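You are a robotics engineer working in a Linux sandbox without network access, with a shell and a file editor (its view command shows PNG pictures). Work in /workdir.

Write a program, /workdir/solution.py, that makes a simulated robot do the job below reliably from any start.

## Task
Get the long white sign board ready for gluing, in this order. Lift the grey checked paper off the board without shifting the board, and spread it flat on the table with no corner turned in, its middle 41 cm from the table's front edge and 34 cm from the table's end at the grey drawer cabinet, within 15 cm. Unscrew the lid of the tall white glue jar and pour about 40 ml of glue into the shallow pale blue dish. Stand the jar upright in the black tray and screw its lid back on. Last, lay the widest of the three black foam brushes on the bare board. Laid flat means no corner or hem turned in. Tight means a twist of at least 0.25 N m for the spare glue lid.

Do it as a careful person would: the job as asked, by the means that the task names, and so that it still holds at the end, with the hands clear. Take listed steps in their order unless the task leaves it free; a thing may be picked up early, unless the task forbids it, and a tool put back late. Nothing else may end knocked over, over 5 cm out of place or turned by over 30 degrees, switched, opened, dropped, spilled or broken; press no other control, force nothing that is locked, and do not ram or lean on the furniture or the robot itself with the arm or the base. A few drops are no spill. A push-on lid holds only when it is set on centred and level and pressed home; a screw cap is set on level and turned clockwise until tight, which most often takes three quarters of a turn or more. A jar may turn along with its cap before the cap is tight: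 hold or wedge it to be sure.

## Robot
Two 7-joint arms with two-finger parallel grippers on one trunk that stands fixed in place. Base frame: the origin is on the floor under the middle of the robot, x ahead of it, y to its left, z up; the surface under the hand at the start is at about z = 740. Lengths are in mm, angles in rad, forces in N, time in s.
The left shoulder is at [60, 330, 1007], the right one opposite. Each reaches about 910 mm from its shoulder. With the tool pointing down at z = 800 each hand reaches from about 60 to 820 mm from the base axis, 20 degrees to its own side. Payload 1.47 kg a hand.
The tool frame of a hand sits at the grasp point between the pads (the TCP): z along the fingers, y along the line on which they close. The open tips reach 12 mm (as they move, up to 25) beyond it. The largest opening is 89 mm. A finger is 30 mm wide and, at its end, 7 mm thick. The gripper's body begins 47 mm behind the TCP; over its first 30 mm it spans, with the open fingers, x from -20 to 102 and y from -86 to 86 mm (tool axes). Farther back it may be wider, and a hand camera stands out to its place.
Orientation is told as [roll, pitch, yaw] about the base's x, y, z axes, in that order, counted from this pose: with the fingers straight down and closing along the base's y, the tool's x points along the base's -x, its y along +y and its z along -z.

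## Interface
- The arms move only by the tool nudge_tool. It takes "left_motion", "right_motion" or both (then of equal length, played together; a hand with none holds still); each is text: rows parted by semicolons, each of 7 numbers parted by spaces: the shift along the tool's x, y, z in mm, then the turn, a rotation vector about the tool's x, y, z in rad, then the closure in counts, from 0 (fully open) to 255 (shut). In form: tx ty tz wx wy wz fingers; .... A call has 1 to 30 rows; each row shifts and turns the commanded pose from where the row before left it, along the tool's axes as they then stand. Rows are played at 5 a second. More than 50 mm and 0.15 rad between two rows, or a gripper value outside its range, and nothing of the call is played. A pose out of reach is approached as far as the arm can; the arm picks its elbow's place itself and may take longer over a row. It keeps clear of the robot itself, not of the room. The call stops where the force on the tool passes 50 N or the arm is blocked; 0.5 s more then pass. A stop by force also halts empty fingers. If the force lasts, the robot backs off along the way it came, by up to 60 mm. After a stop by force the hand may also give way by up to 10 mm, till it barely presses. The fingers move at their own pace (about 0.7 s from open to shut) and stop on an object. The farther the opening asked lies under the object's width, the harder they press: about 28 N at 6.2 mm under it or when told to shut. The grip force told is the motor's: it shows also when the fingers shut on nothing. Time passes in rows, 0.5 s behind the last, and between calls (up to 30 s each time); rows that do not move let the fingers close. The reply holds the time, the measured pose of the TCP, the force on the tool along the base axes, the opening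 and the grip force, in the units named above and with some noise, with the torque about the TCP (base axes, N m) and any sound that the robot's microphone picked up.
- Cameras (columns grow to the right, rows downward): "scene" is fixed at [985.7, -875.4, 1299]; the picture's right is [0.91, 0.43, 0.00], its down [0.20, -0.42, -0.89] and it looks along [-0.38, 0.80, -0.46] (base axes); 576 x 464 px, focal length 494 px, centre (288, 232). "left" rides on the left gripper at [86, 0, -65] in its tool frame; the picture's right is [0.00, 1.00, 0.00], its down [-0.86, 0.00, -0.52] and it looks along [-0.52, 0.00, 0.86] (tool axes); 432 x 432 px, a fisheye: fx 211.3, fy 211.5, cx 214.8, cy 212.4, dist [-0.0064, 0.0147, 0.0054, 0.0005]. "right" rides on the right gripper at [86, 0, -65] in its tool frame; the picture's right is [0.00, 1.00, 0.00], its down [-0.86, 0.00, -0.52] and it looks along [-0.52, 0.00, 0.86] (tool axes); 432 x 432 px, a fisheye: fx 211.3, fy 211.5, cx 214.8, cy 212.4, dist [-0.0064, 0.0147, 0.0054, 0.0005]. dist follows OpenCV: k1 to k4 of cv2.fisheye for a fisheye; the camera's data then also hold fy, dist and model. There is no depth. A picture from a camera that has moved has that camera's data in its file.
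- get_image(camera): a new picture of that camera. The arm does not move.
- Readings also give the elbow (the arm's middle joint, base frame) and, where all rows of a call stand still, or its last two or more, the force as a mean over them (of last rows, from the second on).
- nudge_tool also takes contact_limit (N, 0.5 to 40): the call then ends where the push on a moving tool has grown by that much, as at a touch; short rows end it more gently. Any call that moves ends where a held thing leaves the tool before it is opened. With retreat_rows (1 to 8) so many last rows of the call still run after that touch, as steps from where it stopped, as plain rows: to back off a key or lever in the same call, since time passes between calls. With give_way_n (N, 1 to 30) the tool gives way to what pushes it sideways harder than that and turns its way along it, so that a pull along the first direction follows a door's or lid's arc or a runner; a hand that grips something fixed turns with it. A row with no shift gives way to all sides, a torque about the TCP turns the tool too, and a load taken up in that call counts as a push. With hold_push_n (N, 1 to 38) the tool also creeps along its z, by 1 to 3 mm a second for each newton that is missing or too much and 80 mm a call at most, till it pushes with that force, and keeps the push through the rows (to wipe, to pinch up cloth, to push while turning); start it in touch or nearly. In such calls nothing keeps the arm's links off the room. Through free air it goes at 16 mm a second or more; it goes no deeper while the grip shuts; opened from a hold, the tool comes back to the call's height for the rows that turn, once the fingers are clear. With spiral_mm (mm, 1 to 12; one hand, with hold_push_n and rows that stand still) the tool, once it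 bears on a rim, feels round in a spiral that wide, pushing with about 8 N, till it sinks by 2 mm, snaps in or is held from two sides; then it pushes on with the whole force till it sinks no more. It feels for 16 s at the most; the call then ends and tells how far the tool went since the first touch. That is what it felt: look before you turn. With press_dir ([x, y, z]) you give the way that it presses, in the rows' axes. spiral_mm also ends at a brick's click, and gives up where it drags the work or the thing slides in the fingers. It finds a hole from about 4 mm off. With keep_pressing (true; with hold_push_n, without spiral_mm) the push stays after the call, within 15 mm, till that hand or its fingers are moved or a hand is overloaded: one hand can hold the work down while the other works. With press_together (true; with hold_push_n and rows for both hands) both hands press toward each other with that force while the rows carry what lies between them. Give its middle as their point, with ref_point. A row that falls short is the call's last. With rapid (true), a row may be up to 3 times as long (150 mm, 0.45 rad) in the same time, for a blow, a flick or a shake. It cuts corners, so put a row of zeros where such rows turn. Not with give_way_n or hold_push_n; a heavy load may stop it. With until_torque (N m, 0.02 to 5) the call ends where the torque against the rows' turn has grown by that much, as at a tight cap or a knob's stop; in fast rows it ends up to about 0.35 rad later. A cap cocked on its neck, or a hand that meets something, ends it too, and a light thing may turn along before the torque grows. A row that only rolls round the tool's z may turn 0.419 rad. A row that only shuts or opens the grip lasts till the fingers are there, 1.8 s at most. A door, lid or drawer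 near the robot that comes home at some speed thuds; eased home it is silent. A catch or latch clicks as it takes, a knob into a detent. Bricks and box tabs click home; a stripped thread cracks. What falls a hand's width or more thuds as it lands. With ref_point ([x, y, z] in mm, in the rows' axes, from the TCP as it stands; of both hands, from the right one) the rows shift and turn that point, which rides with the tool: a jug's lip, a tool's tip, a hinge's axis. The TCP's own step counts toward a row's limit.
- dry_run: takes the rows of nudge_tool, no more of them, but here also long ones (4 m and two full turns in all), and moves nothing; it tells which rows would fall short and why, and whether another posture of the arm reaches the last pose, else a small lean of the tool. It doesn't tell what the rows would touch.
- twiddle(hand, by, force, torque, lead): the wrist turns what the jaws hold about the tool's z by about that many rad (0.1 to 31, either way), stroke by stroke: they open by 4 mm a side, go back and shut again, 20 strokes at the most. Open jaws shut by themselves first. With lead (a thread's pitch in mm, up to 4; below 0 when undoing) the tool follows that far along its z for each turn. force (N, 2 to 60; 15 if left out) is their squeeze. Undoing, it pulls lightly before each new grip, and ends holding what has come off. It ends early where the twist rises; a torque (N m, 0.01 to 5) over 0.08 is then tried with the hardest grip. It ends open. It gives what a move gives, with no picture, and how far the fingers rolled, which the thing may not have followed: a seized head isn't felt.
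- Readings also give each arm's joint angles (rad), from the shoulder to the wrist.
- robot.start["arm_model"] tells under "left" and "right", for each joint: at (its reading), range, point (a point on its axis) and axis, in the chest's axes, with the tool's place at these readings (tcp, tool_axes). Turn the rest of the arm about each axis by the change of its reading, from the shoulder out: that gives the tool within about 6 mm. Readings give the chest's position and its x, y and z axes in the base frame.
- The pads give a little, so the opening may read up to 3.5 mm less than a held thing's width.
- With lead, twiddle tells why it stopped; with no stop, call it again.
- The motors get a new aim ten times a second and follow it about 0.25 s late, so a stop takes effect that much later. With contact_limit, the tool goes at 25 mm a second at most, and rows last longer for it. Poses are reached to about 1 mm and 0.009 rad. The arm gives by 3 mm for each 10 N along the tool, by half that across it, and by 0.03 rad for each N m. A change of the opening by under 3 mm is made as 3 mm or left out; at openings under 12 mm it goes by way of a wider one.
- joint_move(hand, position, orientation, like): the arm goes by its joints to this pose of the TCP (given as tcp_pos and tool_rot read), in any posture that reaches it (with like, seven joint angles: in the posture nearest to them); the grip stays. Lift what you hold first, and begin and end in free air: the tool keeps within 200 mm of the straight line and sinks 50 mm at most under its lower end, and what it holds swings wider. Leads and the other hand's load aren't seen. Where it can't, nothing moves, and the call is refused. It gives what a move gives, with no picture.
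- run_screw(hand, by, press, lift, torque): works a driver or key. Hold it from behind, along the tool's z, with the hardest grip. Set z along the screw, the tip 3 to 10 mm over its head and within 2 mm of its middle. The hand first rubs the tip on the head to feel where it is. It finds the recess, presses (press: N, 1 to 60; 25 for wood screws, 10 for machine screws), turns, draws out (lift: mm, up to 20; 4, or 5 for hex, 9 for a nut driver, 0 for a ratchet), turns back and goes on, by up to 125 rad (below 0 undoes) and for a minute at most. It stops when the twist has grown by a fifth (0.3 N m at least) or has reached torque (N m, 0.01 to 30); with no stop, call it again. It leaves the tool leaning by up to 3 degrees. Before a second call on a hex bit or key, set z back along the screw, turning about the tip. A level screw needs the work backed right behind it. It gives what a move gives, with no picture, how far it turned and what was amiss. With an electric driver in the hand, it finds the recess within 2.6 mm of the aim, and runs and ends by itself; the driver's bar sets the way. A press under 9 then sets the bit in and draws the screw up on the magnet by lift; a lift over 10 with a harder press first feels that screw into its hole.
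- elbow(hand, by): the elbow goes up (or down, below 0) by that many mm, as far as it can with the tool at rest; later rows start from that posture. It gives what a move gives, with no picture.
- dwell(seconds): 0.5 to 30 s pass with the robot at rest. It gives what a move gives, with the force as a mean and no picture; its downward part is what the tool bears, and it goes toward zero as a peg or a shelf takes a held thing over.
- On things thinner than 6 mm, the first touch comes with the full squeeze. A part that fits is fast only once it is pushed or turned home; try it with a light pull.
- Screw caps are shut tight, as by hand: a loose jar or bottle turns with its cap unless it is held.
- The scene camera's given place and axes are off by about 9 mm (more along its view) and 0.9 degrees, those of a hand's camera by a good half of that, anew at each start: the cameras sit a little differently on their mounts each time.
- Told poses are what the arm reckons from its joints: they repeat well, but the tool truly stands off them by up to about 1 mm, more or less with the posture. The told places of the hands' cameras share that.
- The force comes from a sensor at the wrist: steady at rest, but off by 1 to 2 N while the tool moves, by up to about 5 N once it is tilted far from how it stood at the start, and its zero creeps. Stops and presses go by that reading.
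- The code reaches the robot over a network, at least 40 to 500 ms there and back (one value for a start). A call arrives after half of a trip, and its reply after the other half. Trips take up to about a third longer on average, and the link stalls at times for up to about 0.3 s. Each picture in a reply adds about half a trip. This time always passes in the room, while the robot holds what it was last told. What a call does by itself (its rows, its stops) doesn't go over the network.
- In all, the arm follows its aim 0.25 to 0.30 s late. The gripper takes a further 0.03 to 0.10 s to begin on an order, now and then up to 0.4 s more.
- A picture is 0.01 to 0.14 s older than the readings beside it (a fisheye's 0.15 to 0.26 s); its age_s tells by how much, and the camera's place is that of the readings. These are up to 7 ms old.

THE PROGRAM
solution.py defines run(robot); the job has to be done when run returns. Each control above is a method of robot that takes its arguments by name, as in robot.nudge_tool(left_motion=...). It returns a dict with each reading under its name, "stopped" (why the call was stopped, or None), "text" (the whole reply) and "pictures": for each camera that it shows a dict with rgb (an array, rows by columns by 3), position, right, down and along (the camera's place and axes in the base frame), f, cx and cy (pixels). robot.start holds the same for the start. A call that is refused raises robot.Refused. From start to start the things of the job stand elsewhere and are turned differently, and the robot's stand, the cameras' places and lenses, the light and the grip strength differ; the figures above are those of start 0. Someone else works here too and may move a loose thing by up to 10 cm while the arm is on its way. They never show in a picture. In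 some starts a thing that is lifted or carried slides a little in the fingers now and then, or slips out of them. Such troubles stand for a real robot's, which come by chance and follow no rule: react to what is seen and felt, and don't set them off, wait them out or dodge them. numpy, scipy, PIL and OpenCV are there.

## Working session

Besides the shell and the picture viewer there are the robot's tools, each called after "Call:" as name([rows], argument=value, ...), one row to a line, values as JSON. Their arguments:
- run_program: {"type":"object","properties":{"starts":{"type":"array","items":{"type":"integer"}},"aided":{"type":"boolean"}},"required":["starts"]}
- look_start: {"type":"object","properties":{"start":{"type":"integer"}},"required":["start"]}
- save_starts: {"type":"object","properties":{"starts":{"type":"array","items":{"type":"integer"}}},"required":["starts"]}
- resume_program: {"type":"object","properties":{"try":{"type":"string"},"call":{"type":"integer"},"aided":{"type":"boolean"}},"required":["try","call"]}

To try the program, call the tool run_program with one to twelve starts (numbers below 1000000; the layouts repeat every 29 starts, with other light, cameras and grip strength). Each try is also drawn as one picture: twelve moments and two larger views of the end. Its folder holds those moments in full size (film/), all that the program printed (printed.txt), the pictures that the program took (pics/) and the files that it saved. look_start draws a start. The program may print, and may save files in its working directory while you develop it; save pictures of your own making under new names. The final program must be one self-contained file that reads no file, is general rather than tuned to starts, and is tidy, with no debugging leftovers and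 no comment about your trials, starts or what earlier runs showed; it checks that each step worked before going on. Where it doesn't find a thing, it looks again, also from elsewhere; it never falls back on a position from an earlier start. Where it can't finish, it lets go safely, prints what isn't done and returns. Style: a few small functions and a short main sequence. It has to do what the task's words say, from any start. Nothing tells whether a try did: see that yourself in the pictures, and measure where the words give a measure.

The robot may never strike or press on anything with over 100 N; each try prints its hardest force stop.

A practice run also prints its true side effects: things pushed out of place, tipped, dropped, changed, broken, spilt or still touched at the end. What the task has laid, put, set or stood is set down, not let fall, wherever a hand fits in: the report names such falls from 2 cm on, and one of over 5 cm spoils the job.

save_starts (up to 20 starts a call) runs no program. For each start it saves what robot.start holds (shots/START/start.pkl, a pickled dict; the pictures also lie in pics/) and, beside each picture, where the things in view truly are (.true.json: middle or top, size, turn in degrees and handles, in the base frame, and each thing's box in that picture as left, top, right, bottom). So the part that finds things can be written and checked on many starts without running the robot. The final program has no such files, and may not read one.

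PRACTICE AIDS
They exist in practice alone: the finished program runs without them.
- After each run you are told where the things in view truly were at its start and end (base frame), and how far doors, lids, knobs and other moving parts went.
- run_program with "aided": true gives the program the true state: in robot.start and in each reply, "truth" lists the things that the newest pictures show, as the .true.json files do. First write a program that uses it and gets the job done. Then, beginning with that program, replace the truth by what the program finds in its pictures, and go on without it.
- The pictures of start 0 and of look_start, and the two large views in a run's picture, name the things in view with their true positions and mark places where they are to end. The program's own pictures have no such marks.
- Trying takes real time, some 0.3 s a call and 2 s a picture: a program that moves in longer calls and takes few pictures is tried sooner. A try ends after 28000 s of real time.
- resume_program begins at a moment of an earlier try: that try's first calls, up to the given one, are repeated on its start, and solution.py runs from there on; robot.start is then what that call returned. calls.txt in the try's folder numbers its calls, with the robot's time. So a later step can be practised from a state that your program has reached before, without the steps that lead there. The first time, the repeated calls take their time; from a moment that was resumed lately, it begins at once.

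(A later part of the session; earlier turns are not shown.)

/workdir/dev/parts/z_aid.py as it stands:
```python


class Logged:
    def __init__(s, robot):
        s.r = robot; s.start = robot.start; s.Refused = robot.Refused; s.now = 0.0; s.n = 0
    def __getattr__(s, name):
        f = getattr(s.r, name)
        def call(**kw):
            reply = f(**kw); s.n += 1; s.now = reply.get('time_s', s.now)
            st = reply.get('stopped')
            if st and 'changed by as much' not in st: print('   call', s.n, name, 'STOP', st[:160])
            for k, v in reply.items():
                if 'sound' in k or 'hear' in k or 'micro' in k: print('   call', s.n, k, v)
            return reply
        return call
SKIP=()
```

```bash
cd /workdir; ls; ls dev dev/parts; wc -l dev/parts/*; cat dev/build.sh; cat dev/parts/a_core.py
```

```text
__pycache__
dev
pics
runs
shots
solution.py
start0
v
dev:
build.sh
dishv.py
e1.py
e10.py
e2.py
e3.py
e4.py
e5.py
e6.py
e7.py
e8.py
e9.py
geo.py
k.py
k2.py
k3.py
lay.py
lib0.py
light.py
mont.py
o.py
parts
summ.py
t1.py
vis.py

dev/parts:
a_core.py
b_truth.py
b_vision.py
c_steps.py
model0.py
x_pour.py
z_aid.py
  280 dev/parts/a_core.py
   40 dev/parts/b_truth.py
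  225 dev/parts/b_vision.py
  476 dev/parts/c_steps.py
    2 dev/parts/model0.py
   13 dev/parts/x_pour.py
   16 dev/parts/z_aid.py
 1052 total
#!/bin/bash
# build.sh truth|dev
cd /workdir/dev/parts
if [ "$1" = truth ]; then cat a_core.py b_truth.py c_steps.py z_aid.py $2 > /workdir/solution.py; else cat a_core.py b_vision.py c_steps.py z_aid.py $2 > /workdir/solution.py; fi
python3 -m py_compile /workdir/solution.py
"""Gets the sign board ready for gluing: paper off, glue poured, jar shut in the tray, brush on the board.

Lengths are in mm, angles in rad. A pose is a pair (position of the TCP, matrix of the tool's axes).
"""
import itertools
from dataclasses import dataclass

import cv2
import numpy as np
from scipy import ndimage
from scipy.optimize import least_squares, minimize
from scipy.spatial.transform import Rotation

UP = np.array([0.0, 0.0, 1.0])
STRAIGHT_DOWN = np.diag([-1.0, 1.0, -1.0])
CAMERA_MOUNT = np.array([86.0, 0.0, -65.0])
CAMERA_PITCH = 0.545
OPEN, SHUT = 89.0, 0.0

TABLE = 740.0
TRAVEL = TABLE + 230
PAPER_SIZE = (280.0, 150.0)
PAPER_GOAL = (410.0, 340.0)
BOARD_SIZE, BOARD_TOP = (480.0, 150.0), TABLE + 5
TRAY_SIZE, TRAY_FLOOR, TRAY_TOP = (153.0, 99.0), TABLE + 3, TABLE + 16
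DISH_RADIUS, DISH_TOP = 52.0, TABLE + 33
JAR_RADIUS, JAR_HEIGHT = 28.0, 96.0
LID_RADIUS, LID_HEIGHT, LID_ON_JAR = 25.3, 15.0, 99.0
GLUE_ML = 40.0


class Trouble(Exception):
    """A step did not go as planned."""


# ---------------------------------------------------------------- geometry

def turn(vector):
    return Rotation.from_rotvec(vector).as_matrix()


def heading(azimuth):
    return np.array([np.cos(azimuth), np.sin(azimuth), 0.0])


def azimuth_of(vector):
    return float(np.arctan2(vector[1], vector[0]))


def at_height(point, z):
    return np.array([point[0], point[1], z], float)


def apart(a, b):
    return float(np.hypot(a[0] - b[0], a[1] - b[1]))


def pointing(azimuth, lean=0.0):
    """Tool axes with the camera toward azimuth and the fingers leaning that way from straight down."""
    return turn(UP * (azimuth + np.pi)) @ turn([0.0, lean, 0.0]) @ STRAIGHT_DOWN


def raised(pose, z):
    return at_height(pose[0], z), pose[1]


@dataclass
class Spot:
    """Where a thing is: a point of it, and the azimuth of its long axis."""
    point: np.ndarray
    azimuth: float = 0.0


# ---------------------------------------------------------------- planning

class Kinematics:
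    """One arm's geometry, for many postures at once."""

    def __init__(self, start, side):
        model, chest = start["arm_model"][side], np.array(start["chest position"])
        self.zero = np.array(model["at"])
        self.low, self.high = np.array(model["range"]).T
        self.low[3] = max(self.low[3], 0.35)
        self.points = np.array(model["point"]) + chest
        self.axes = np.array(model["axis"])
        self.axes /= np.linalg.norm(self.axes, axis=1, keepdims=True)
        self.tcp, self.tool = np.array(model["tcp"]) + chest, np.array(model["tool_axes"]).T
        self.shoulder = self.points[1]

    def forward(self, q):
        rot, shift, points, axes = np.tile(np.eye(3), (len(q), 1, 1)), 0.0, [], []
        for point, axis, angle in zip(self.points, self.axes, (q - self.zero).T):
            points.append(rot @ point + shift)
            axes.append(rot @ axis)
            rot = rot @ turn(angle[:, None] * axis)
            shift = points[-1] - rot @ point
        return rot @ self.tcp + shift, rot @ self.tool, np.stack(points, 1), np.stack(axes, 1)

    def solve(self, q, p, rot, rounds):
        """Moves the postures q by least steps to the poses; also gives the joints' places and who arrived."""
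        for _ in range(rounds):
            tcp, tool, points, axes = self.forward(q)
            error = np.hstack([(p - tcp) / 300, Rotation.from_matrix(rot @ tool.transpose(0, 2, 1)).as_rotvec()])
            jac = np.concatenate([np.cross(axes, tcp[:, None] - points) / 300, axes], 2)
            step = (jac @ np.linalg.solve(jac.transpose(0, 2, 1) @ jac + 1e-3 * np.eye(6), error[..., None]))[..., 0]
            q = np.clip(q + step / np.maximum(1, np.abs(step).max(1, keepdims=True) / 0.5), self.low, self.high)
        return q, points, np.linalg.norm(error, axis=1) < 0.01

    def seeds(self, p, level):
        """Postures to start the search from, for a level or a downward tool at p."""
        swing = azimuth_of(p - self.shoulder) * -np.sign(self.shoulder[1])
        if level:
            return [[swing + a, 0.8, b, 2.1, 1.5, 1.3, -2.6] for a, b in ((-1.4, 0.9), (-0.9, 0.4), (-0.5, 0), (0.2, -0.5))]
        return [[swing, 0.3, 0, 1.6, 0, 1.2, roll] for roll in (-2, 0, 2)]


def clearance(p, rot, joints, width, things):
    """Least gap between hand or forearm and the things, which are upright cylinders (x, y, radius, top)."""
    half = width / 2
    balls = np.array([[0, half + 5, 10, 15], [0, -half - 5, 10, 15], [0, half + 8, -18, 17], [0, -half - 8, -18, 17],
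                      [0, half + 20, -52, 22], [0, -half - 20, -52, 22], [0, 0, -80, 45], [-20, 0, -100, 38],
                      [0, 0, -140, 45], [0, 0, -195, 45], [0, 0, -250, 48], [88, 0, -70, 30]])
    forearm = [joints[:, 5] + (joints[:, 3] - joints[:, 5]) * k for k in (0, 0.2, 0.4)]
    centres = np.concatenate([p[:, None] + balls[:, :3] @ rot.transpose(0, 2, 1), np.stack(forearm, 1)], 1)
    radii = np.append(balls[:, 3], [55] * 3)
    across = np.linalg.norm(centres[:, :, None, :2] - things[:, :2], axis=3) - things[:, 2]
    above = centres[:, :, None, 2] - things[:, 3]
    gaps = np.hypot(across.clip(0), above.clip(0)).min(2) - radii
    return np.minimum(gaps.min(1), joints[:, 5, 2] - TABLE - 70)


def rehearse(arm, paths, things, width, posture=None):
    """Follows each path (a list of poses) as the arm would, from posture or else from the best one.

    Gives for each path how much room it leaves (1 is ample, 0 none) and the posture at its first pose.
    """
    starts = [[posture] if posture is not None else arm.seeds(path[0][0], path[0][1][2, 2] > -0.3) for path in paths]
    owner = np.array([i for i, seeds in enumerate(starts) for _ in seeds])
    p = np.array([[pose[0] for pose in path] for path in paths])[owner]
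    rot = np.array([[pose[1] for pose in path] for path in paths])[owner]
    columns = [[arm.shoulder[0], side * arm.shoulder[1], 65, arm.shoulder[2] + 40] for side in (1, -1)]
    things = np.array(columns + list(things))

    def advance(q, p, rot, rounds):
        q, joints, arrived = arm.solve(q, p, rot, rounds)
        limits = np.minimum(q - arm.low, arm.high - q).min(1) / 0.3
        elbow = (joints[:, 3, 2] - arm.shoulder[2]) / 50
        room = np.minimum.reduce([limits, elbow, clearance(p, rot, joints, width, things) / 15])
        return q, np.where(arrived, room, -9.0).clip(max=1)

    first, room = advance(np.array([seed for seeds in starts for seed in seeds], float), p[:, 0], rot[:, 0], 30)
    q = first
    for k in range(1, p.shape[1]):
        swing = Rotation.from_matrix(rot[:, k] @ rot[:, k - 1].transpose(0, 2, 1)).as_rotvec()
        shift = p[:, k] - p[:, k - 1]
        steps = int(max(np.abs(shift).max() / 60, np.abs(swing).max() / 0.3)) + 1
        for part in np.arange(1, steps + 1) / steps:
            q, here = advance(q, p[:, k - 1] + shift * part, turn(swing * part) @ rot[:, k - 1], 4)
            room = np.minimum(room, here)
    merit = room - 0.05 * np.abs(first[:, 2])
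    best = [np.flatnonzero(owner == i)[merit[owner == i].argmax()] for i in range(len(paths))]
    return room[best], first[best]


def choose(options, things, width, from_here=False):
    """Picks among options (hand, cost, path) a cheap one with room. Gives hand, path and first posture."""
    rated = []
    for hand in {option[0].side: option[0] for option in options}.values():
        own = [option for option in options if option[0] is hand]
        paths = [[hand.pose] * from_here + path for _, _, path in own]
        rooms, postures = rehearse(hand.arm, paths, things, width, hand.joints if from_here else None)
        rated += [(cost - room, hand, path, q) for (_, cost, path), room, q in zip(own, rooms, postures) if room > 0.2]
    if not rated:
        raise Trouble("no arm has a clear way there")
    return min(rated, key=lambda entry: entry[0])[1:]


# ---------------------------------------------------------------- one hand

class Hand:
    """Moves one hand by poses in the base frame and keeps its latest readings."""

    def __init__(self, robot, side):
        self.robot, self.side = robot, side
        self.sign = 1 if side == "left" else -1
        self.arm = Kinematics(robot.start, side)
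        self.opening = OPEN
        self.camera_error = np.zeros(3)
        self.holding_still = False
        self.read(robot.start)

    def read(self, reply):
        side = self.side
        self.p = np.array(reply[side + "_tcp_pos"])
        self.rot = Rotation.from_euler("xyz", reply[side + "_tool_rot"]).as_matrix() @ STRAIGHT_DOWN
        self.joints = np.array(reply[side + "_joint angles"])
        self.force = np.array(reply.get(side + "_mean force", reply[side + "_ft_force"]))
        self.moment = np.array(reply[side + "_moment"])
        self.width = reply[side + "_width"]
        return reply.get("stopped")

    @property
    def pose(self):
        return self.p, self.rot

    def play(self, rows, **options):
        """Plays rows (shift, turn, opening) and gives the reason if they were stopped."""
        for first in range(0, len(rows), 30):
            text = "; ".join("%.3f %.3f %.3f %.5f %.5f %.5f " % (*shift, *swing) + "%.0f" % np.interp(
                opening, [0, 9.9, 18.9, 36.8, 54.1, 72, 88.8], [255, 230, 200, 150, 100, 50, 0])
                for shift, swing, opening in rows[first:first + 30])
            stopped = self.read(self.robot.nudge_tool(**{self.side + "_motion": text}, **options))
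            if stopped:
                return stopped
        return None

    def rows_to(self, poses, step, swing):
        p, rot, rows = self.p, self.rot, []
        for goal, goal_rot in poses:
            spin = Rotation.from_matrix(rot.T @ goal_rot).as_rotvec()
            count = int(max(np.linalg.norm(goal - p) / step, np.linalg.norm(spin) / swing)) + 1
            rows += [((rot @ turn(spin * k / count)).T @ (goal - p) / count, spin / count, self.opening) for k in range(count)]
            p, rot = goal, goal_rot
        return rows

    def move(self, *poses, step=30.0, swing=0.12, within=2.5):
        """Goes straight from pose to pose and makes sure of the last one."""
        for _ in range(3):
            stopped = self.play(self.rows_to(poses, step, swing))
            if stopped:
                raise Trouble(stopped)
            poses = poses[-1:]
            miss = np.linalg.norm(poses[0][0] - self.p)
            if miss < within and Rotation.from_matrix(self.rot.T @ poses[0][1]).magnitude() < 0.02:
                return
        if miss > 3 * within:
            raise Trouble("the %s hand fell short" % self.side)

    def touch(self, pose, force=3.0):
        """Goes slowly toward pose and tells whether something stopped it."""
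        return bool(self.play(self.rows_to([pose], 5.0, 0.05), contact_limit=force))

    def rise(self, z, **options):
        if self.p[2] < z - 3:
            self.move(raised(self.pose, z), **options)

    def travel(self, pose, posture):
        """Goes through the free air above the table to pose, by the joints."""
        self.rise(TRAVEL)
        p, rot = raised(pose, max(pose[0][2], TRAVEL))
        like = self.arm.solve(posture[None], p, rot, 20)[0][0]
        orientation = Rotation.from_matrix(rot @ STRAIGHT_DOWN).as_euler("xyz")
        try:
            self.read(self.robot.joint_move(hand=self.side, position=p.tolist(), orientation=orientation.tolist(),
                                            like=like.tolist()))
        except self.robot.Refused as refusal:
            raise Trouble(str(refusal))
        if np.linalg.norm(pose[0] - self.p) > 2.5:
            self.move(pose)

    def fingers(self, *openings, **options):
        """Takes the fingers through these openings, one a row, with the tool at rest."""
        self.opening = openings[-1]
        return self.play([(np.zeros(3), np.zeros(3), opening) for opening in openings], **options)

    def grip(self):
        """Shuts the fingers gently and gives the width of what they hold."""
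        self.fingers(*np.linspace(self.width, max(self.width - 36, 0), 7)[1:], SHUT, SHUT, SHUT)
        return self.width

    def feel(self):
        self.fingers(*[self.opening] * 3)
        return self.force

    def look(self):
        reply = self.robot.get_image(camera=self.side)
        picture = dict(reply["pictures"][self.side])
        picture["truth"] = reply.get("truth")  # AID
        picture["position"] = np.array(picture["position"]) - self.rot @ self.camera_error
        return picture
```

```bash
cd /workdir; cat dev/parts/c_steps.py
```

```text
# ---------------------------------------------------------------- the bench

def log(bench, tag, *values):  # AID
    print("%6.1f %s" % (bench.robot.now, tag), *[np.round(v, 2) if isinstance(v, (float, np.ndarray)) else v for v in values])  # AID


def view_pose(point, distance, azimuth, lean):
    """The pose from which the hand's camera has point at that distance, well clear of the fingers."""
    rot = pointing(azimuth, lean)
    return point - rot @ (CAMERA_MOUNT + distance * np.array([-0.24, 0.0, 0.97])), rot


class Bench:
    """The two hands and what is known of the table."""

    def __init__(self, robot):
        self.robot = robot
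        self.hands = [Hand(robot, "left"), Hand(robot, "right")]
        self.spots, self.clutter, self.corner = {}, [], None
        self.parked = set()

    def other(self, hand):
        return self.hands[hand is self.hands[0]]

    def things(self, jar=True):
        """What stands on the table, as cylinders."""
        own = [("dish", DISH_RADIUS, DISH_TOP)] + jar * [("jar", JAR_RADIUS, TRAY_FLOOR + LID_ON_JAR)]
        return self.clutter + [[*self.spots[name].point[:2], radius, top] for name, radius, top in own if name in self.spots]

    def park(self, hand):
        pose = np.array([300.0, hand.sign * 600, TRAVEL + 80]), pointing(hand.sign * 0.6)
        if np.linalg.norm(hand.p - pose[0]) > 10:
            hand.travel(pose, choose([(hand, 0, [pose])], [], OPEN)[2])

    def go(self, options, things, width=OPEN):
        """Takes the hand of the best option to the first pose of its path, with the other hand out of the way."""
        hand, path, posture = choose(options, things, width)
        if not self.other(hand).holding_still:
            self.park(self.other(hand))
        hand.travel(path[0], posture)
        return hand, path

    def survey(self):
        """Looks over the whole table from above."""
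        pictures = []
        left, right = self.hands
        for hand, x, y, lean in ((right, 430, -330, 0.1), (left, 430, 650, 0.1), (right, 740, -230, 0.55),
                                 (right, 430, -480, 0.1), (left, 740, 250, 0.55), (left, 430, 130, 0.1)):
            rot = pointing(0.0, lean)
            pose = np.array([x, y, TABLE + 420]) - rot @ CAMERA_MOUNT, rot
            hand.travel(pose, choose([(hand, 0, [pose])], [], OPEN)[2])
            pictures.append(hand.look())
        self.spots, self.corner, self.clutter = read_table(pictures)
        log(self, "survey", self.corner, {k: v and (np.round(v.point[:2]).tolist(), round(v.azimuth, 2)) for k, v in self.spots.items()})  # AID

    def locate(self, name, hands=None, distance=280.0):
        """Looks at a thing from close by, and if it does not show, from farther off and from other sides."""
        for farther, swing in ((0, 0.0), (110, 0.6), (110, -0.6)):
            point, options = self.spots[name].point, []
            for hand, lean in itertools.product(hands or self.hands, (0.1, 0.25, 0.5, 0.7, 0.9)):
                azimuth = azimuth_of(point - hand.arm.shoulder) + swing
                cost = abs(lean - 0.25) + apart(point, hand.arm.shoulder) / 1000
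                options.append((hand, cost, [view_pose(point, distance + farther, azimuth, lean)]))
            if self.glance(self.go(options, self.things())[0], name):
                return self.spots[name]
        raise Trouble("the %s is not to be seen" % name)

    def glance(self, hand, name):
        """Looks for a thing from where the hand is."""
        spot = FINDERS[name](hand.look(), self.spots[name])
        log(self, "glance " + name, hand.side, spot and spot.point[:2], spot and spot.azimuth)  # AID
        if spot:
            self.spots[name] = spot
        return spot


def insist(bench, step, *arguments, tries=4):
    """Repeats a step that went wrong."""
    for left in reversed(range(tries)):
        try:
            return step(bench, *arguments)
        except Trouble as trouble:
            log(bench, "TROUBLE " + step.__name__, str(trouble)[:200])  # AID
            if not left:
                raise


# ---------------------------------------------------------------- paper

PINCH, PINCH_INSET = 52.0, 22.0


def pinch_pose(middle, azimuth, reach, lean, surface):
    """The fingertips on a sheet, near the edge that lies reach back from its middle."""
    rot = pointing(azimuth, lean)
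    return at_height(middle, surface) - (reach - PINCH_INSET) * heading(azimuth) - rot @ [-15 * (lean > 0), 0, 24], rot


def press(hand, openings, force):
    hand.fingers(*[openings[0]] * 3, *openings, *[openings[-1]] * 3, hold_push_n=force, press_dir=(hand.rot.T @ -UP).tolist())


def move_paper(bench):
    paper = bench.locate("paper", distance=330)
    goal = bench.corner + [PAPER_GOAL[0], -PAPER_GOAL[1], 0]
    options, carry = [], TABLE + 135
    for hand, quarter, lean in itertools.product(bench.hands, range(4), np.arange(0, 0.85, 0.1)):
        reach = PAPER_SIZE[quarter % 2] / 2
        take = pinch_pose(paper.point, paper.azimuth + quarter * np.pi / 2, reach, lean, BOARD_TOP)
        for azimuth in (-0.3, 0.0, 0.3):
            lay = pinch_pose(goal, azimuth, reach, lean, TABLE)
            options.append((hand, lean + quarter % 2 + abs(azimuth), [raised(take, carry), take, raised(take, carry), raised(lay, carry), lay]))
    hand, (_, take, lift, over, lay) = bench.go(options, bench.things(), PINCH)
    seen = bench.glance(hand, "paper")
    if not seen or apart(seen.point, paper.point) > 15:
        raise Trouble("the paper is not where it was")
    hand.opening = PINCH
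    hand.move((take[0] + 12 * UP, take[1]))
    hand.touch((take[0] - 12 * UP, take[1]))
    press(hand, np.linspace(PINCH, SHUT, 8), 4)
    hand.move(lift, step=10)
    log(bench, "paper lifted", hand.side, hand.width)  # AID
    hand.look()  # AID
    if hand.width < 0.7:
        raise Trouble("the paper did not come along")
    hand.move(over, (lay[0] + 14 * UP, lay[1]), step=18, swing=0.07)
    hand.touch((lay[0] - 12 * UP, lay[1]), 2)
    press(hand, np.linspace(SHUT, PINCH + 12, 12), 5)
    hand.rise(carry, step=12)
    hand.opening = OPEN
    bench.spots["paper"] = Spot(goal)
    if apart(bench.locate("paper").point, goal) > 80:
        raise Trouble("the paper is off its place")


# ---------------------------------------------------------------- jar

HOLD_LEAN, HOLD_HEIGHT, HOLD_SHORT = np.pi / 2 - 0.175, 59.0, 10.0
CARRY = DISH_TOP + 20 + HOLD_HEIGHT
LID_GRIP, LID_OPENING, STROKE = LID_ON_JAR + 11, 65.0, 0.55


def hold_pose(axis, azimuth, foot):
    """A level hand round the body of a jar that stands at the height foot."""
    return at_height(axis, foot + HOLD_HEIGHT) - HOLD_SHORT * heading(azimuth), pointing(azimuth, HOLD_LEAN)


def pour_pose(hand, dish, azimuth, tilt):
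    """The held jar tilted with its lip over the middle of the dish."""
    along = heading(azimuth)
    lip = (JAR_HEIGHT - HOLD_HEIGHT) * np.sin(tilt) + 22 * np.cos(tilt) + 5
    p = at_height(dish, CARRY) - hand.sign * lip * np.cross(UP, along) - HOLD_SHORT * along
    return p, turn(-hand.sign * tilt * along) @ pointing(azimuth, HOLD_LEAN)


def lid_path(axis, azimuth, foot):
    p = at_height(axis, foot + LID_GRIP)
    return [(at_height(p, TRAVEL), pointing(azimuth))] + [(p, pointing(azimuth + way * STROKE)) for way in (-1, 1)]


def hold_azimuths(hand):
    return -hand.sign * np.arange(0.7, 2.4, 0.2)


def lid_rooms(bench, holder, axis, foot):
    paths = [lid_path(axis, azimuth, foot) for azimuth in hold_azimuths(holder)]
    return rehearse(bench.other(holder).arm, paths, bench.things(jar=False), LID_OPENING)[0]


def plan_hold(bench, holder, axis):
    """The best way for this hand to hold a jar at axis, with pouring and the tray in mind: room, azimuth, posture."""
    dish, tray, azimuths = bench.spots["dish"].point, bench.spots["tray"].point, hold_azimuths(holder)
    pairs, paths = list(itertools.product(azimuths, azimuths)), []
    for first, last in pairs:
        take, stand = hold_pose(axis, first, TABLE), hold_pose(tray, last, TRAY_FLOOR)
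        pours = [pour_pose(holder, dish, (first + last) / 2, tilt) for tilt in (0, 1.8, 0)]
        paths.append([raised(take, TRAVEL), take, raised(take, CARRY), *pours, raised(stand, CARRY), stand])
    rooms, postures = rehearse(holder.arm, paths, bench.things(jar=False), 2 * JAR_RADIUS)
    rooms = np.minimum(rooms, np.minimum.outer(lid_rooms(bench, holder, axis, TABLE), lid_rooms(bench, holder, tray, TRAY_FLOOR)).ravel())
    best = np.argmax(rooms - [0.02 * (abs(first - last) + abs(abs(first) - 1.5)) for first, last in pairs])
    return rooms[best], pairs[best][0], postures[best]


def box_gap(point, spot, size):
    """How far point lies outside the rectangle of that size at spot."""
    local = turn(-spot.azimuth * UP) @ (point - spot.point)
    return float(np.linalg.norm((np.abs(local[:2]) - np.array(size) / 2).clip(0)))


def free_places(bench, near, gap):
    """Points of the bare table round near, nearest first, that have a gap to everything on it."""
    spots = bench.spots
    boxes = [(spots["tray"], TRAY_SIZE), (spots["paper"], PAPER_SIZE), (spots["board"], BOARD_SIZE), (spots["brush"], (210, 50))]
    for radius, azimuth in itertools.product((50, 90, 130, 180), np.arange(12) * np.pi / 6):
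        point = at_height(near, TABLE) + radius * heading(azimuth)
        gaps = [box_gap(point, *box) for box in boxes] + [apart(point, thing) - thing[2] for thing in bench.things(jar=False)]
        if min(*gaps, point[0] - bench.corner[0]) > gap:
            yield point


def sight_lid(bench, turner, azimuth):
    """Finds the jar's lid from above with the hand turned two ways, which also shows how its camera is off."""
    for _ in range(3):
        above = at_height(bench.spots["jar"].point, TRAVEL)
        bench.go([(turner, 0, [(above, pointing(azimuth - STROKE)), (above, pointing(azimuth + STROKE))])], [])
        first, first_rot = bench.glance(turner, "jar"), turner.rot
        if not first:
            bench.locate("jar")
        elif apart(first.point, above) < 15:
            turner.move((above, pointing(azimuth + STROKE)))
            second = bench.glance(turner, "jar")
            if second and apart(first.point, second.point) < 20:
                error = np.linalg.solve((turner.rot - first_rot)[:2, :2], (second.point - first.point)[:2])
                turner.camera_error[:2] += error
                second.point[:2] -= turner.rot[:2, :2] @ error
                log(bench, "calibrated", turner.camera_error, second.point)  # AID
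                return second.point
    raise Trouble("the jar's lid is not clearly seen")


def shift_jar(bench, turner, azimuth, place):
    """Carries the shut jar by its lid to a place where the other hand gets at it."""
    p = at_height(sight_lid(bench, turner, azimuth), TABLE + LID_GRIP)
    rot = pointing(azimuth)
    turner.opening = OPEN
    turner.move((p + 35 * UP, rot))
    if turner.touch((p, rot)) or abs(turner.grip() - 2 * LID_RADIUS) > 4:
        turner.fingers(OPEN, OPEN)
        raise Trouble("the lid is not between the fingers")
    goal = at_height(place, p[2])
    turner.move((p + 25 * UP, rot), (goal + 25 * UP, rot), (goal + 8 * UP, rot), step=10)
    turner.touch((goal - 8 * UP, rot))
    turner.fingers(LID_OPENING, LID_OPENING, OPEN, OPEN)
    bench.spots["jar"] = Spot(place)


def take_jar(bench):
    """One hand takes hold of the jar's body where it stands."""
    jar = bench.spots["jar"].point
    for place in itertools.chain([jar], free_places(bench, jar, JAR_RADIUS + 20)):
        plans = [(*plan_hold(bench, hand, place), hand) for hand in bench.hands]
        room, azimuth, posture, holder = max(plans, key=lambda plan: plan[0])
        if room > 0.45:
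            break
    else:
        raise Trouble("no hand gets at the jar")
    log(bench, "hold plan", holder.side, room, azimuth, posture, place)  # AID
    turner = bench.other(holder)
    if place is not jar:
        shift_jar(bench, turner, azimuth, place)
    axis = sight_lid(bench, turner, azimuth)
    if apart(axis, place) > 20:
        raise Trouble("the jar is not where it was")
    bench.park(turner)
    take = hold_pose(axis, azimuth, TABLE)
    holder.opening = OPEN
    holder.travel(raised(take, TRAVEL), posture)
    holder.move(raised(take, TABLE + LID_ON_JAR + 40))
    blocked = holder.touch(take)
    seen = None if blocked else find_jar(holder.look(), Spot(axis))
    if not seen or apart(seen.point, axis) > 12:
        holder.rise(TRAVEL)
        bench.locate("jar")
        raise Trouble("the jar is not between the fingers")
    holder.move(take, within=0.7)
    if abs(holder.grip() - 2 * JAR_RADIUS) > 4:
        holder.fingers(OPEN, OPEN, OPEN)
        raise Trouble("the jar is not between the fingers")
    holder.holding_still = True
    log(bench, "jar held", holder.width, holder.p, holder.joints, holder.force)  # AID
    holder.look()  # AID
    return holder


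def roll(hand, angle, sink=0.0, **options):
    """Turns the hand about its fingers' axis, clockwise from above for a positive angle."""
    count = int(abs(angle) / (0.08 if options else 0.28)) + 1
    return hand.play([(UP * sink / count, UP * angle / count, hand.opening)] * count, **options)


def grip_lid(bench, turner):
    """Shuts the fingers on the lid and shifts the hand till it no longer pushes the jar aside."""
    idle = turner.feel()
    turner.fingers(56, 52, 48, SHUT, SHUT)
    push = (turner.feel() - idle) @ turner.rot
    log(bench, "lid grip", turner.width, push, turner.p)  # AID
    if abs(turner.width - 2 * LID_RADIUS) > 4:
        raise Trouble("the lid is not between the fingers")
    if abs(push[1]) > 1.5:
        turner.play([(np.array([0, np.clip(0.25 * push[1], -2, 2), 0]), np.zeros(3), SHUT)])
    return idle


def unscrew(bench, holder):
    turner, azimuth = bench.other(holder), azimuth_of(holder.rot[:, 2])
    bench.go([(turner, 0, lid_path(bench.spots["jar"].point, azimuth, TABLE))], [])
    if not bench.glance(turner, "jar"):
        raise Trouble("the jar's lid is not clearly seen")
    p, rot = lid_path(bench.spots["jar"].point, azimuth, TABLE)[1]
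    turner.opening = LID_OPENING
    turner.move((p + 32 * UP, rot), within=0.6)
    if turner.touch((p, rot)):
        raise Trouble("the fingers do not get round the lid")
    for stroke in range(24):
        idle = grip_lid(bench, turner)
        roll(turner, -2 * STROKE, -0.5)
        turner.play([(-3 * UP, np.zeros(3), SHUT)])
        pull = (idle - turner.feel())[2]
        log(bench, "pull", pull, turner.force - idle, turner.moment)  # AID
        if stroke > 1 and pull < 1.5:
            break
        turner.play([(3 * UP, np.zeros(3), SHUT)])
        turner.fingers(LID_OPENING, LID_OPENING)
        roll(turner, 2 * STROKE)
    else:
        raise Trouble("the lid does not come off")
    turner.rise(turner.p[2] + 20, step=4)
    turner.rise(TRAVEL)
    log(bench, "lid off", turner.width)  # AID
    holder.look(), turner.look()  # AID


def watch(bench, holder, point):
    """The other hand's camera looks at point past the jar that hangs over it."""
    turner, azimuth = bench.other(holder), azimuth_of(holder.rot[:, 2])
    in_the_way = [[*(holder.p - back * heading(azimuth))[:2], 70, CARRY + 130] for back in (90, 190)]
    in_the_way += [[*(point + side * np.cross(UP, heading(azimuth)))[:2], 35, CARRY + 45] for side in np.array([0, -50, -90]) * holder.sign]
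    options = []
    for offset, twist, height in itertools.product((0, -0.4, 0.4), (-1.8, -1.57, -1.2, 1.2, 1.57, 1.8), (190, 230)):
        rot = pointing(azimuth + offset + twist)
        pose = at_height(point, TABLE + height) + 0.68 * height * heading(azimuth + offset) - rot @ CAMERA_MOUNT, rot
        options.append((turner, abs(offset) + height / 100 + 0.3 * abs(twist), [raised(pose, TRAVEL), pose]))
    path = bench.go(options, bench.things(jar=False) + in_the_way, 2 * LID_RADIUS)[1]
    turner.move(path[1])


def carry_jar(holder, *poses):
    holder.move(*poses, step=14, swing=0.07)


def pour(bench, holder):
    turner = bench.other(holder)
    dish = bench.spots["dish"].point
    bench.park(turner)
    options = [(holder, 0.1 * abs(azimuth - azimuth_of(holder.rot[:, 2])),
                [raised(holder.pose, CARRY)] + [pour_pose(holder, dish, azimuth, tilt) for tilt in (0, 1.8)])
               for azimuth in hold_azimuths(holder)]
    path = choose(options, bench.things(jar=False), 2 * JAR_RADIUS, from_here=True)[1]
    carry_jar(holder, *path[:2])
    azimuth = azimuth_of(holder.rot[:, 2])
    holder.look()  # AID
    watch(bench, holder, dish)
    bench.glance(turner, "dish")
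    for degrees in POUR_STEPS:
        holder.move(pour_pose(holder, dish, azimuth, np.radians(degrees)), swing=0.04)
        bench.robot.dwell(seconds=2)
        turner.look()
        log(bench, "pour", degrees, holder.width, turner.width)  # AID
    holder.move(pour_pose(holder, dish, azimuth, 0), swing=0.1)
    turner.look(), holder.look()


def stand_jar(bench, holder):
    turner = bench.other(holder)
    tray = bench.spots["tray"].point
    bench.park(turner)
    rooms = lid_rooms(bench, holder, tray, TRAY_FLOOR)
    stands = [(room, hold_pose(tray, azimuth, TRAY_FLOOR)) for azimuth, room in zip(hold_azimuths(holder), rooms) if room > 0.3]
    options = [(holder, -room + 0.05 * abs(azimuth_of(stand[1][:, 2]) - azimuth_of(holder.rot[:, 2])), [raised(stand, CARRY), stand]) for room, stand in stands]
    over, stand = choose(options, bench.things(jar=False), 2 * JAR_RADIUS, from_here=True)[1]
    carry_jar(holder, over)
    watch(bench, holder, tray)
    bench.glance(turner, "tray")
    turner.rise(TRAVEL)
    holder.move((stand[0] + 14 * UP, stand[1]), step=8)
    holder.touch((stand[0] - 6 * UP, stand[1]), 2)
    log(bench, "stood", holder.p - stand[0], holder.joints)  # AID
    holder.look()  # AID
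    holder.fingers(*np.linspace(54, 66, 5), 66, 66)
    holder.move(stand, within=0.7)
    holder.grip()
    bench.spots["jar"] = Spot(find_mouth(holder.look()).point)


def screw_on(bench, holder):
    turner, azimuth = bench.other(holder), azimuth_of(holder.rot[:, 2])
    path = lid_path(bench.spots["jar"].point, azimuth, TRAY_FLOOR)
    bench.go([(turner, 0, path)], [])
    turner.look()  # AID
    p, rot = path[2]
    turner.move((p + 25 * UP, rot), within=0.5)
    holder.look()  # AID
    idle = turner.feel()
    turner.touch((p - 3 * UP, rot), 3)
    log(bench, "lid set", turner.p - p, turner.feel() - idle, turner.width)  # AID
    holder.look()  # AID
    for stroke in range(12):
        stopped = roll(turner, 2 * STROKE, 0.5, until_torque=0.45)
        log(bench, "screw", turner.p - p, turner.force - idle, turner.moment, stopped and stopped[:90])  # AID
        if stopped:
            break
        turner.fingers(LID_OPENING, LID_OPENING)
        roll(turner, -2 * STROKE)
        grip_lid(bench, turner)
    for _ in range(3):  # AID
        turner.feel(); log(bench, "moment", turner.moment, holder.moment); roll(turner, 0.03)  # AID
    holder.look()  # AID
    turner.fingers(LID_OPENING, LID_OPENING, LID_OPENING)
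    turner.rise(TRAVEL)
    bench.park(turner)
    holder.fingers(66, 76, OPEN, OPEN)
    holder.rise(TRAVEL, step=15)
    holder.holding_still = False


# ---------------------------------------------------------------- brush

BRUSH_OPENING, HANDLE = 36.0, 10.0


def brush_pose(neck, azimuth, surface, back, flip, lean, sway=0.0):
    """The fingers round a lying brush's handle, back from its neck."""
    rot = turn(sway * heading(azimuth)) @ pointing(azimuth + flip, lean)
    return at_height(neck, surface + 2) - back * heading(azimuth) - rot @ [-15 * np.sign(lean), 0, 25], rot


def move_brush(bench):
    board = bench.locate("board", distance=350)
    brush = bench.locate("brush")
    options, carry = [], TABLE + 160
    for hand, flip, lean, way, along, sway in itertools.product(
            bench.hands, (0, np.pi), (0, 0.3, 0.55), (0, np.pi), (-130, -60, 0, 60, 130), (0, -0.3, 0.3)):
        take = brush_pose(brush.point, brush.azimuth, TABLE, 25, flip, lean)
        lay = brush_pose(board.point + (along + 18) * heading(board.azimuth + way), board.azimuth + way, BOARD_TOP, 25, flip, lean, sway)
        if max(apart(pose[0], hand.arm.shoulder) for pose in (take, lay)) < 860:
            middle = at_height((take[0] + lay[0]) / 2, carry), pointing(azimuth_of(lay[0] - hand.arm.shoulder), lean)
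            options.append((hand, lean + 2 * abs(sway) + abs(along) / 500, [raised(take, carry), take, raised(take, carry), middle, raised(lay, carry), lay]))
    hand, (_, take, *way, lay) = bench.go(options, bench.things(), BRUSH_OPENING)
    log(bench, "brush plan", hand.side, take[0], take[1][:, 2], lay[0], lay[1][:, 2])  # AID
    bench.glance(hand, "brush")
    hand.opening = BRUSH_OPENING
    hand.move((take[0] + 20 * UP, take[1]))
    hand.look()  # AID
    hand.touch(take)
    log(bench, "brush grip", hand.grip(), hand.p - take[0])  # AID
    hand.move(way[0], step=12)
    hand.look()  # AID
    hand.move(*way[1:], (lay[0] + 20 * UP, lay[1]), step=20)
    hand.touch((lay[0] - 8 * UP, lay[1]), 2)
    log(bench, "brush down", hand.width, hand.p - lay[0])  # AID
    hand.fingers(14, 18, 22, 22)
    hand.rise(carry, step=12)
    hand.opening = OPEN
    bench.spots["brush"] = Spot(lay[0])
    bench.locate("brush")


POUR_STEPS = (50, 62, 68, 74, 80)


def run(robot):
    robot = Logged(robot)  # AID
    bench = Bench(robot)
    bench.survey()
    if "paper" not in SKIP:  # AID
        insist(bench, move_paper)
    holder = insist(bench, take_jar)
    unscrew(bench, holder)
    pour(bench, holder)
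    stand_jar(bench, holder)
    screw_on(bench, holder)
    move_brush(bench)
    for hand in bench.hands:
        bench.park(hand)
```

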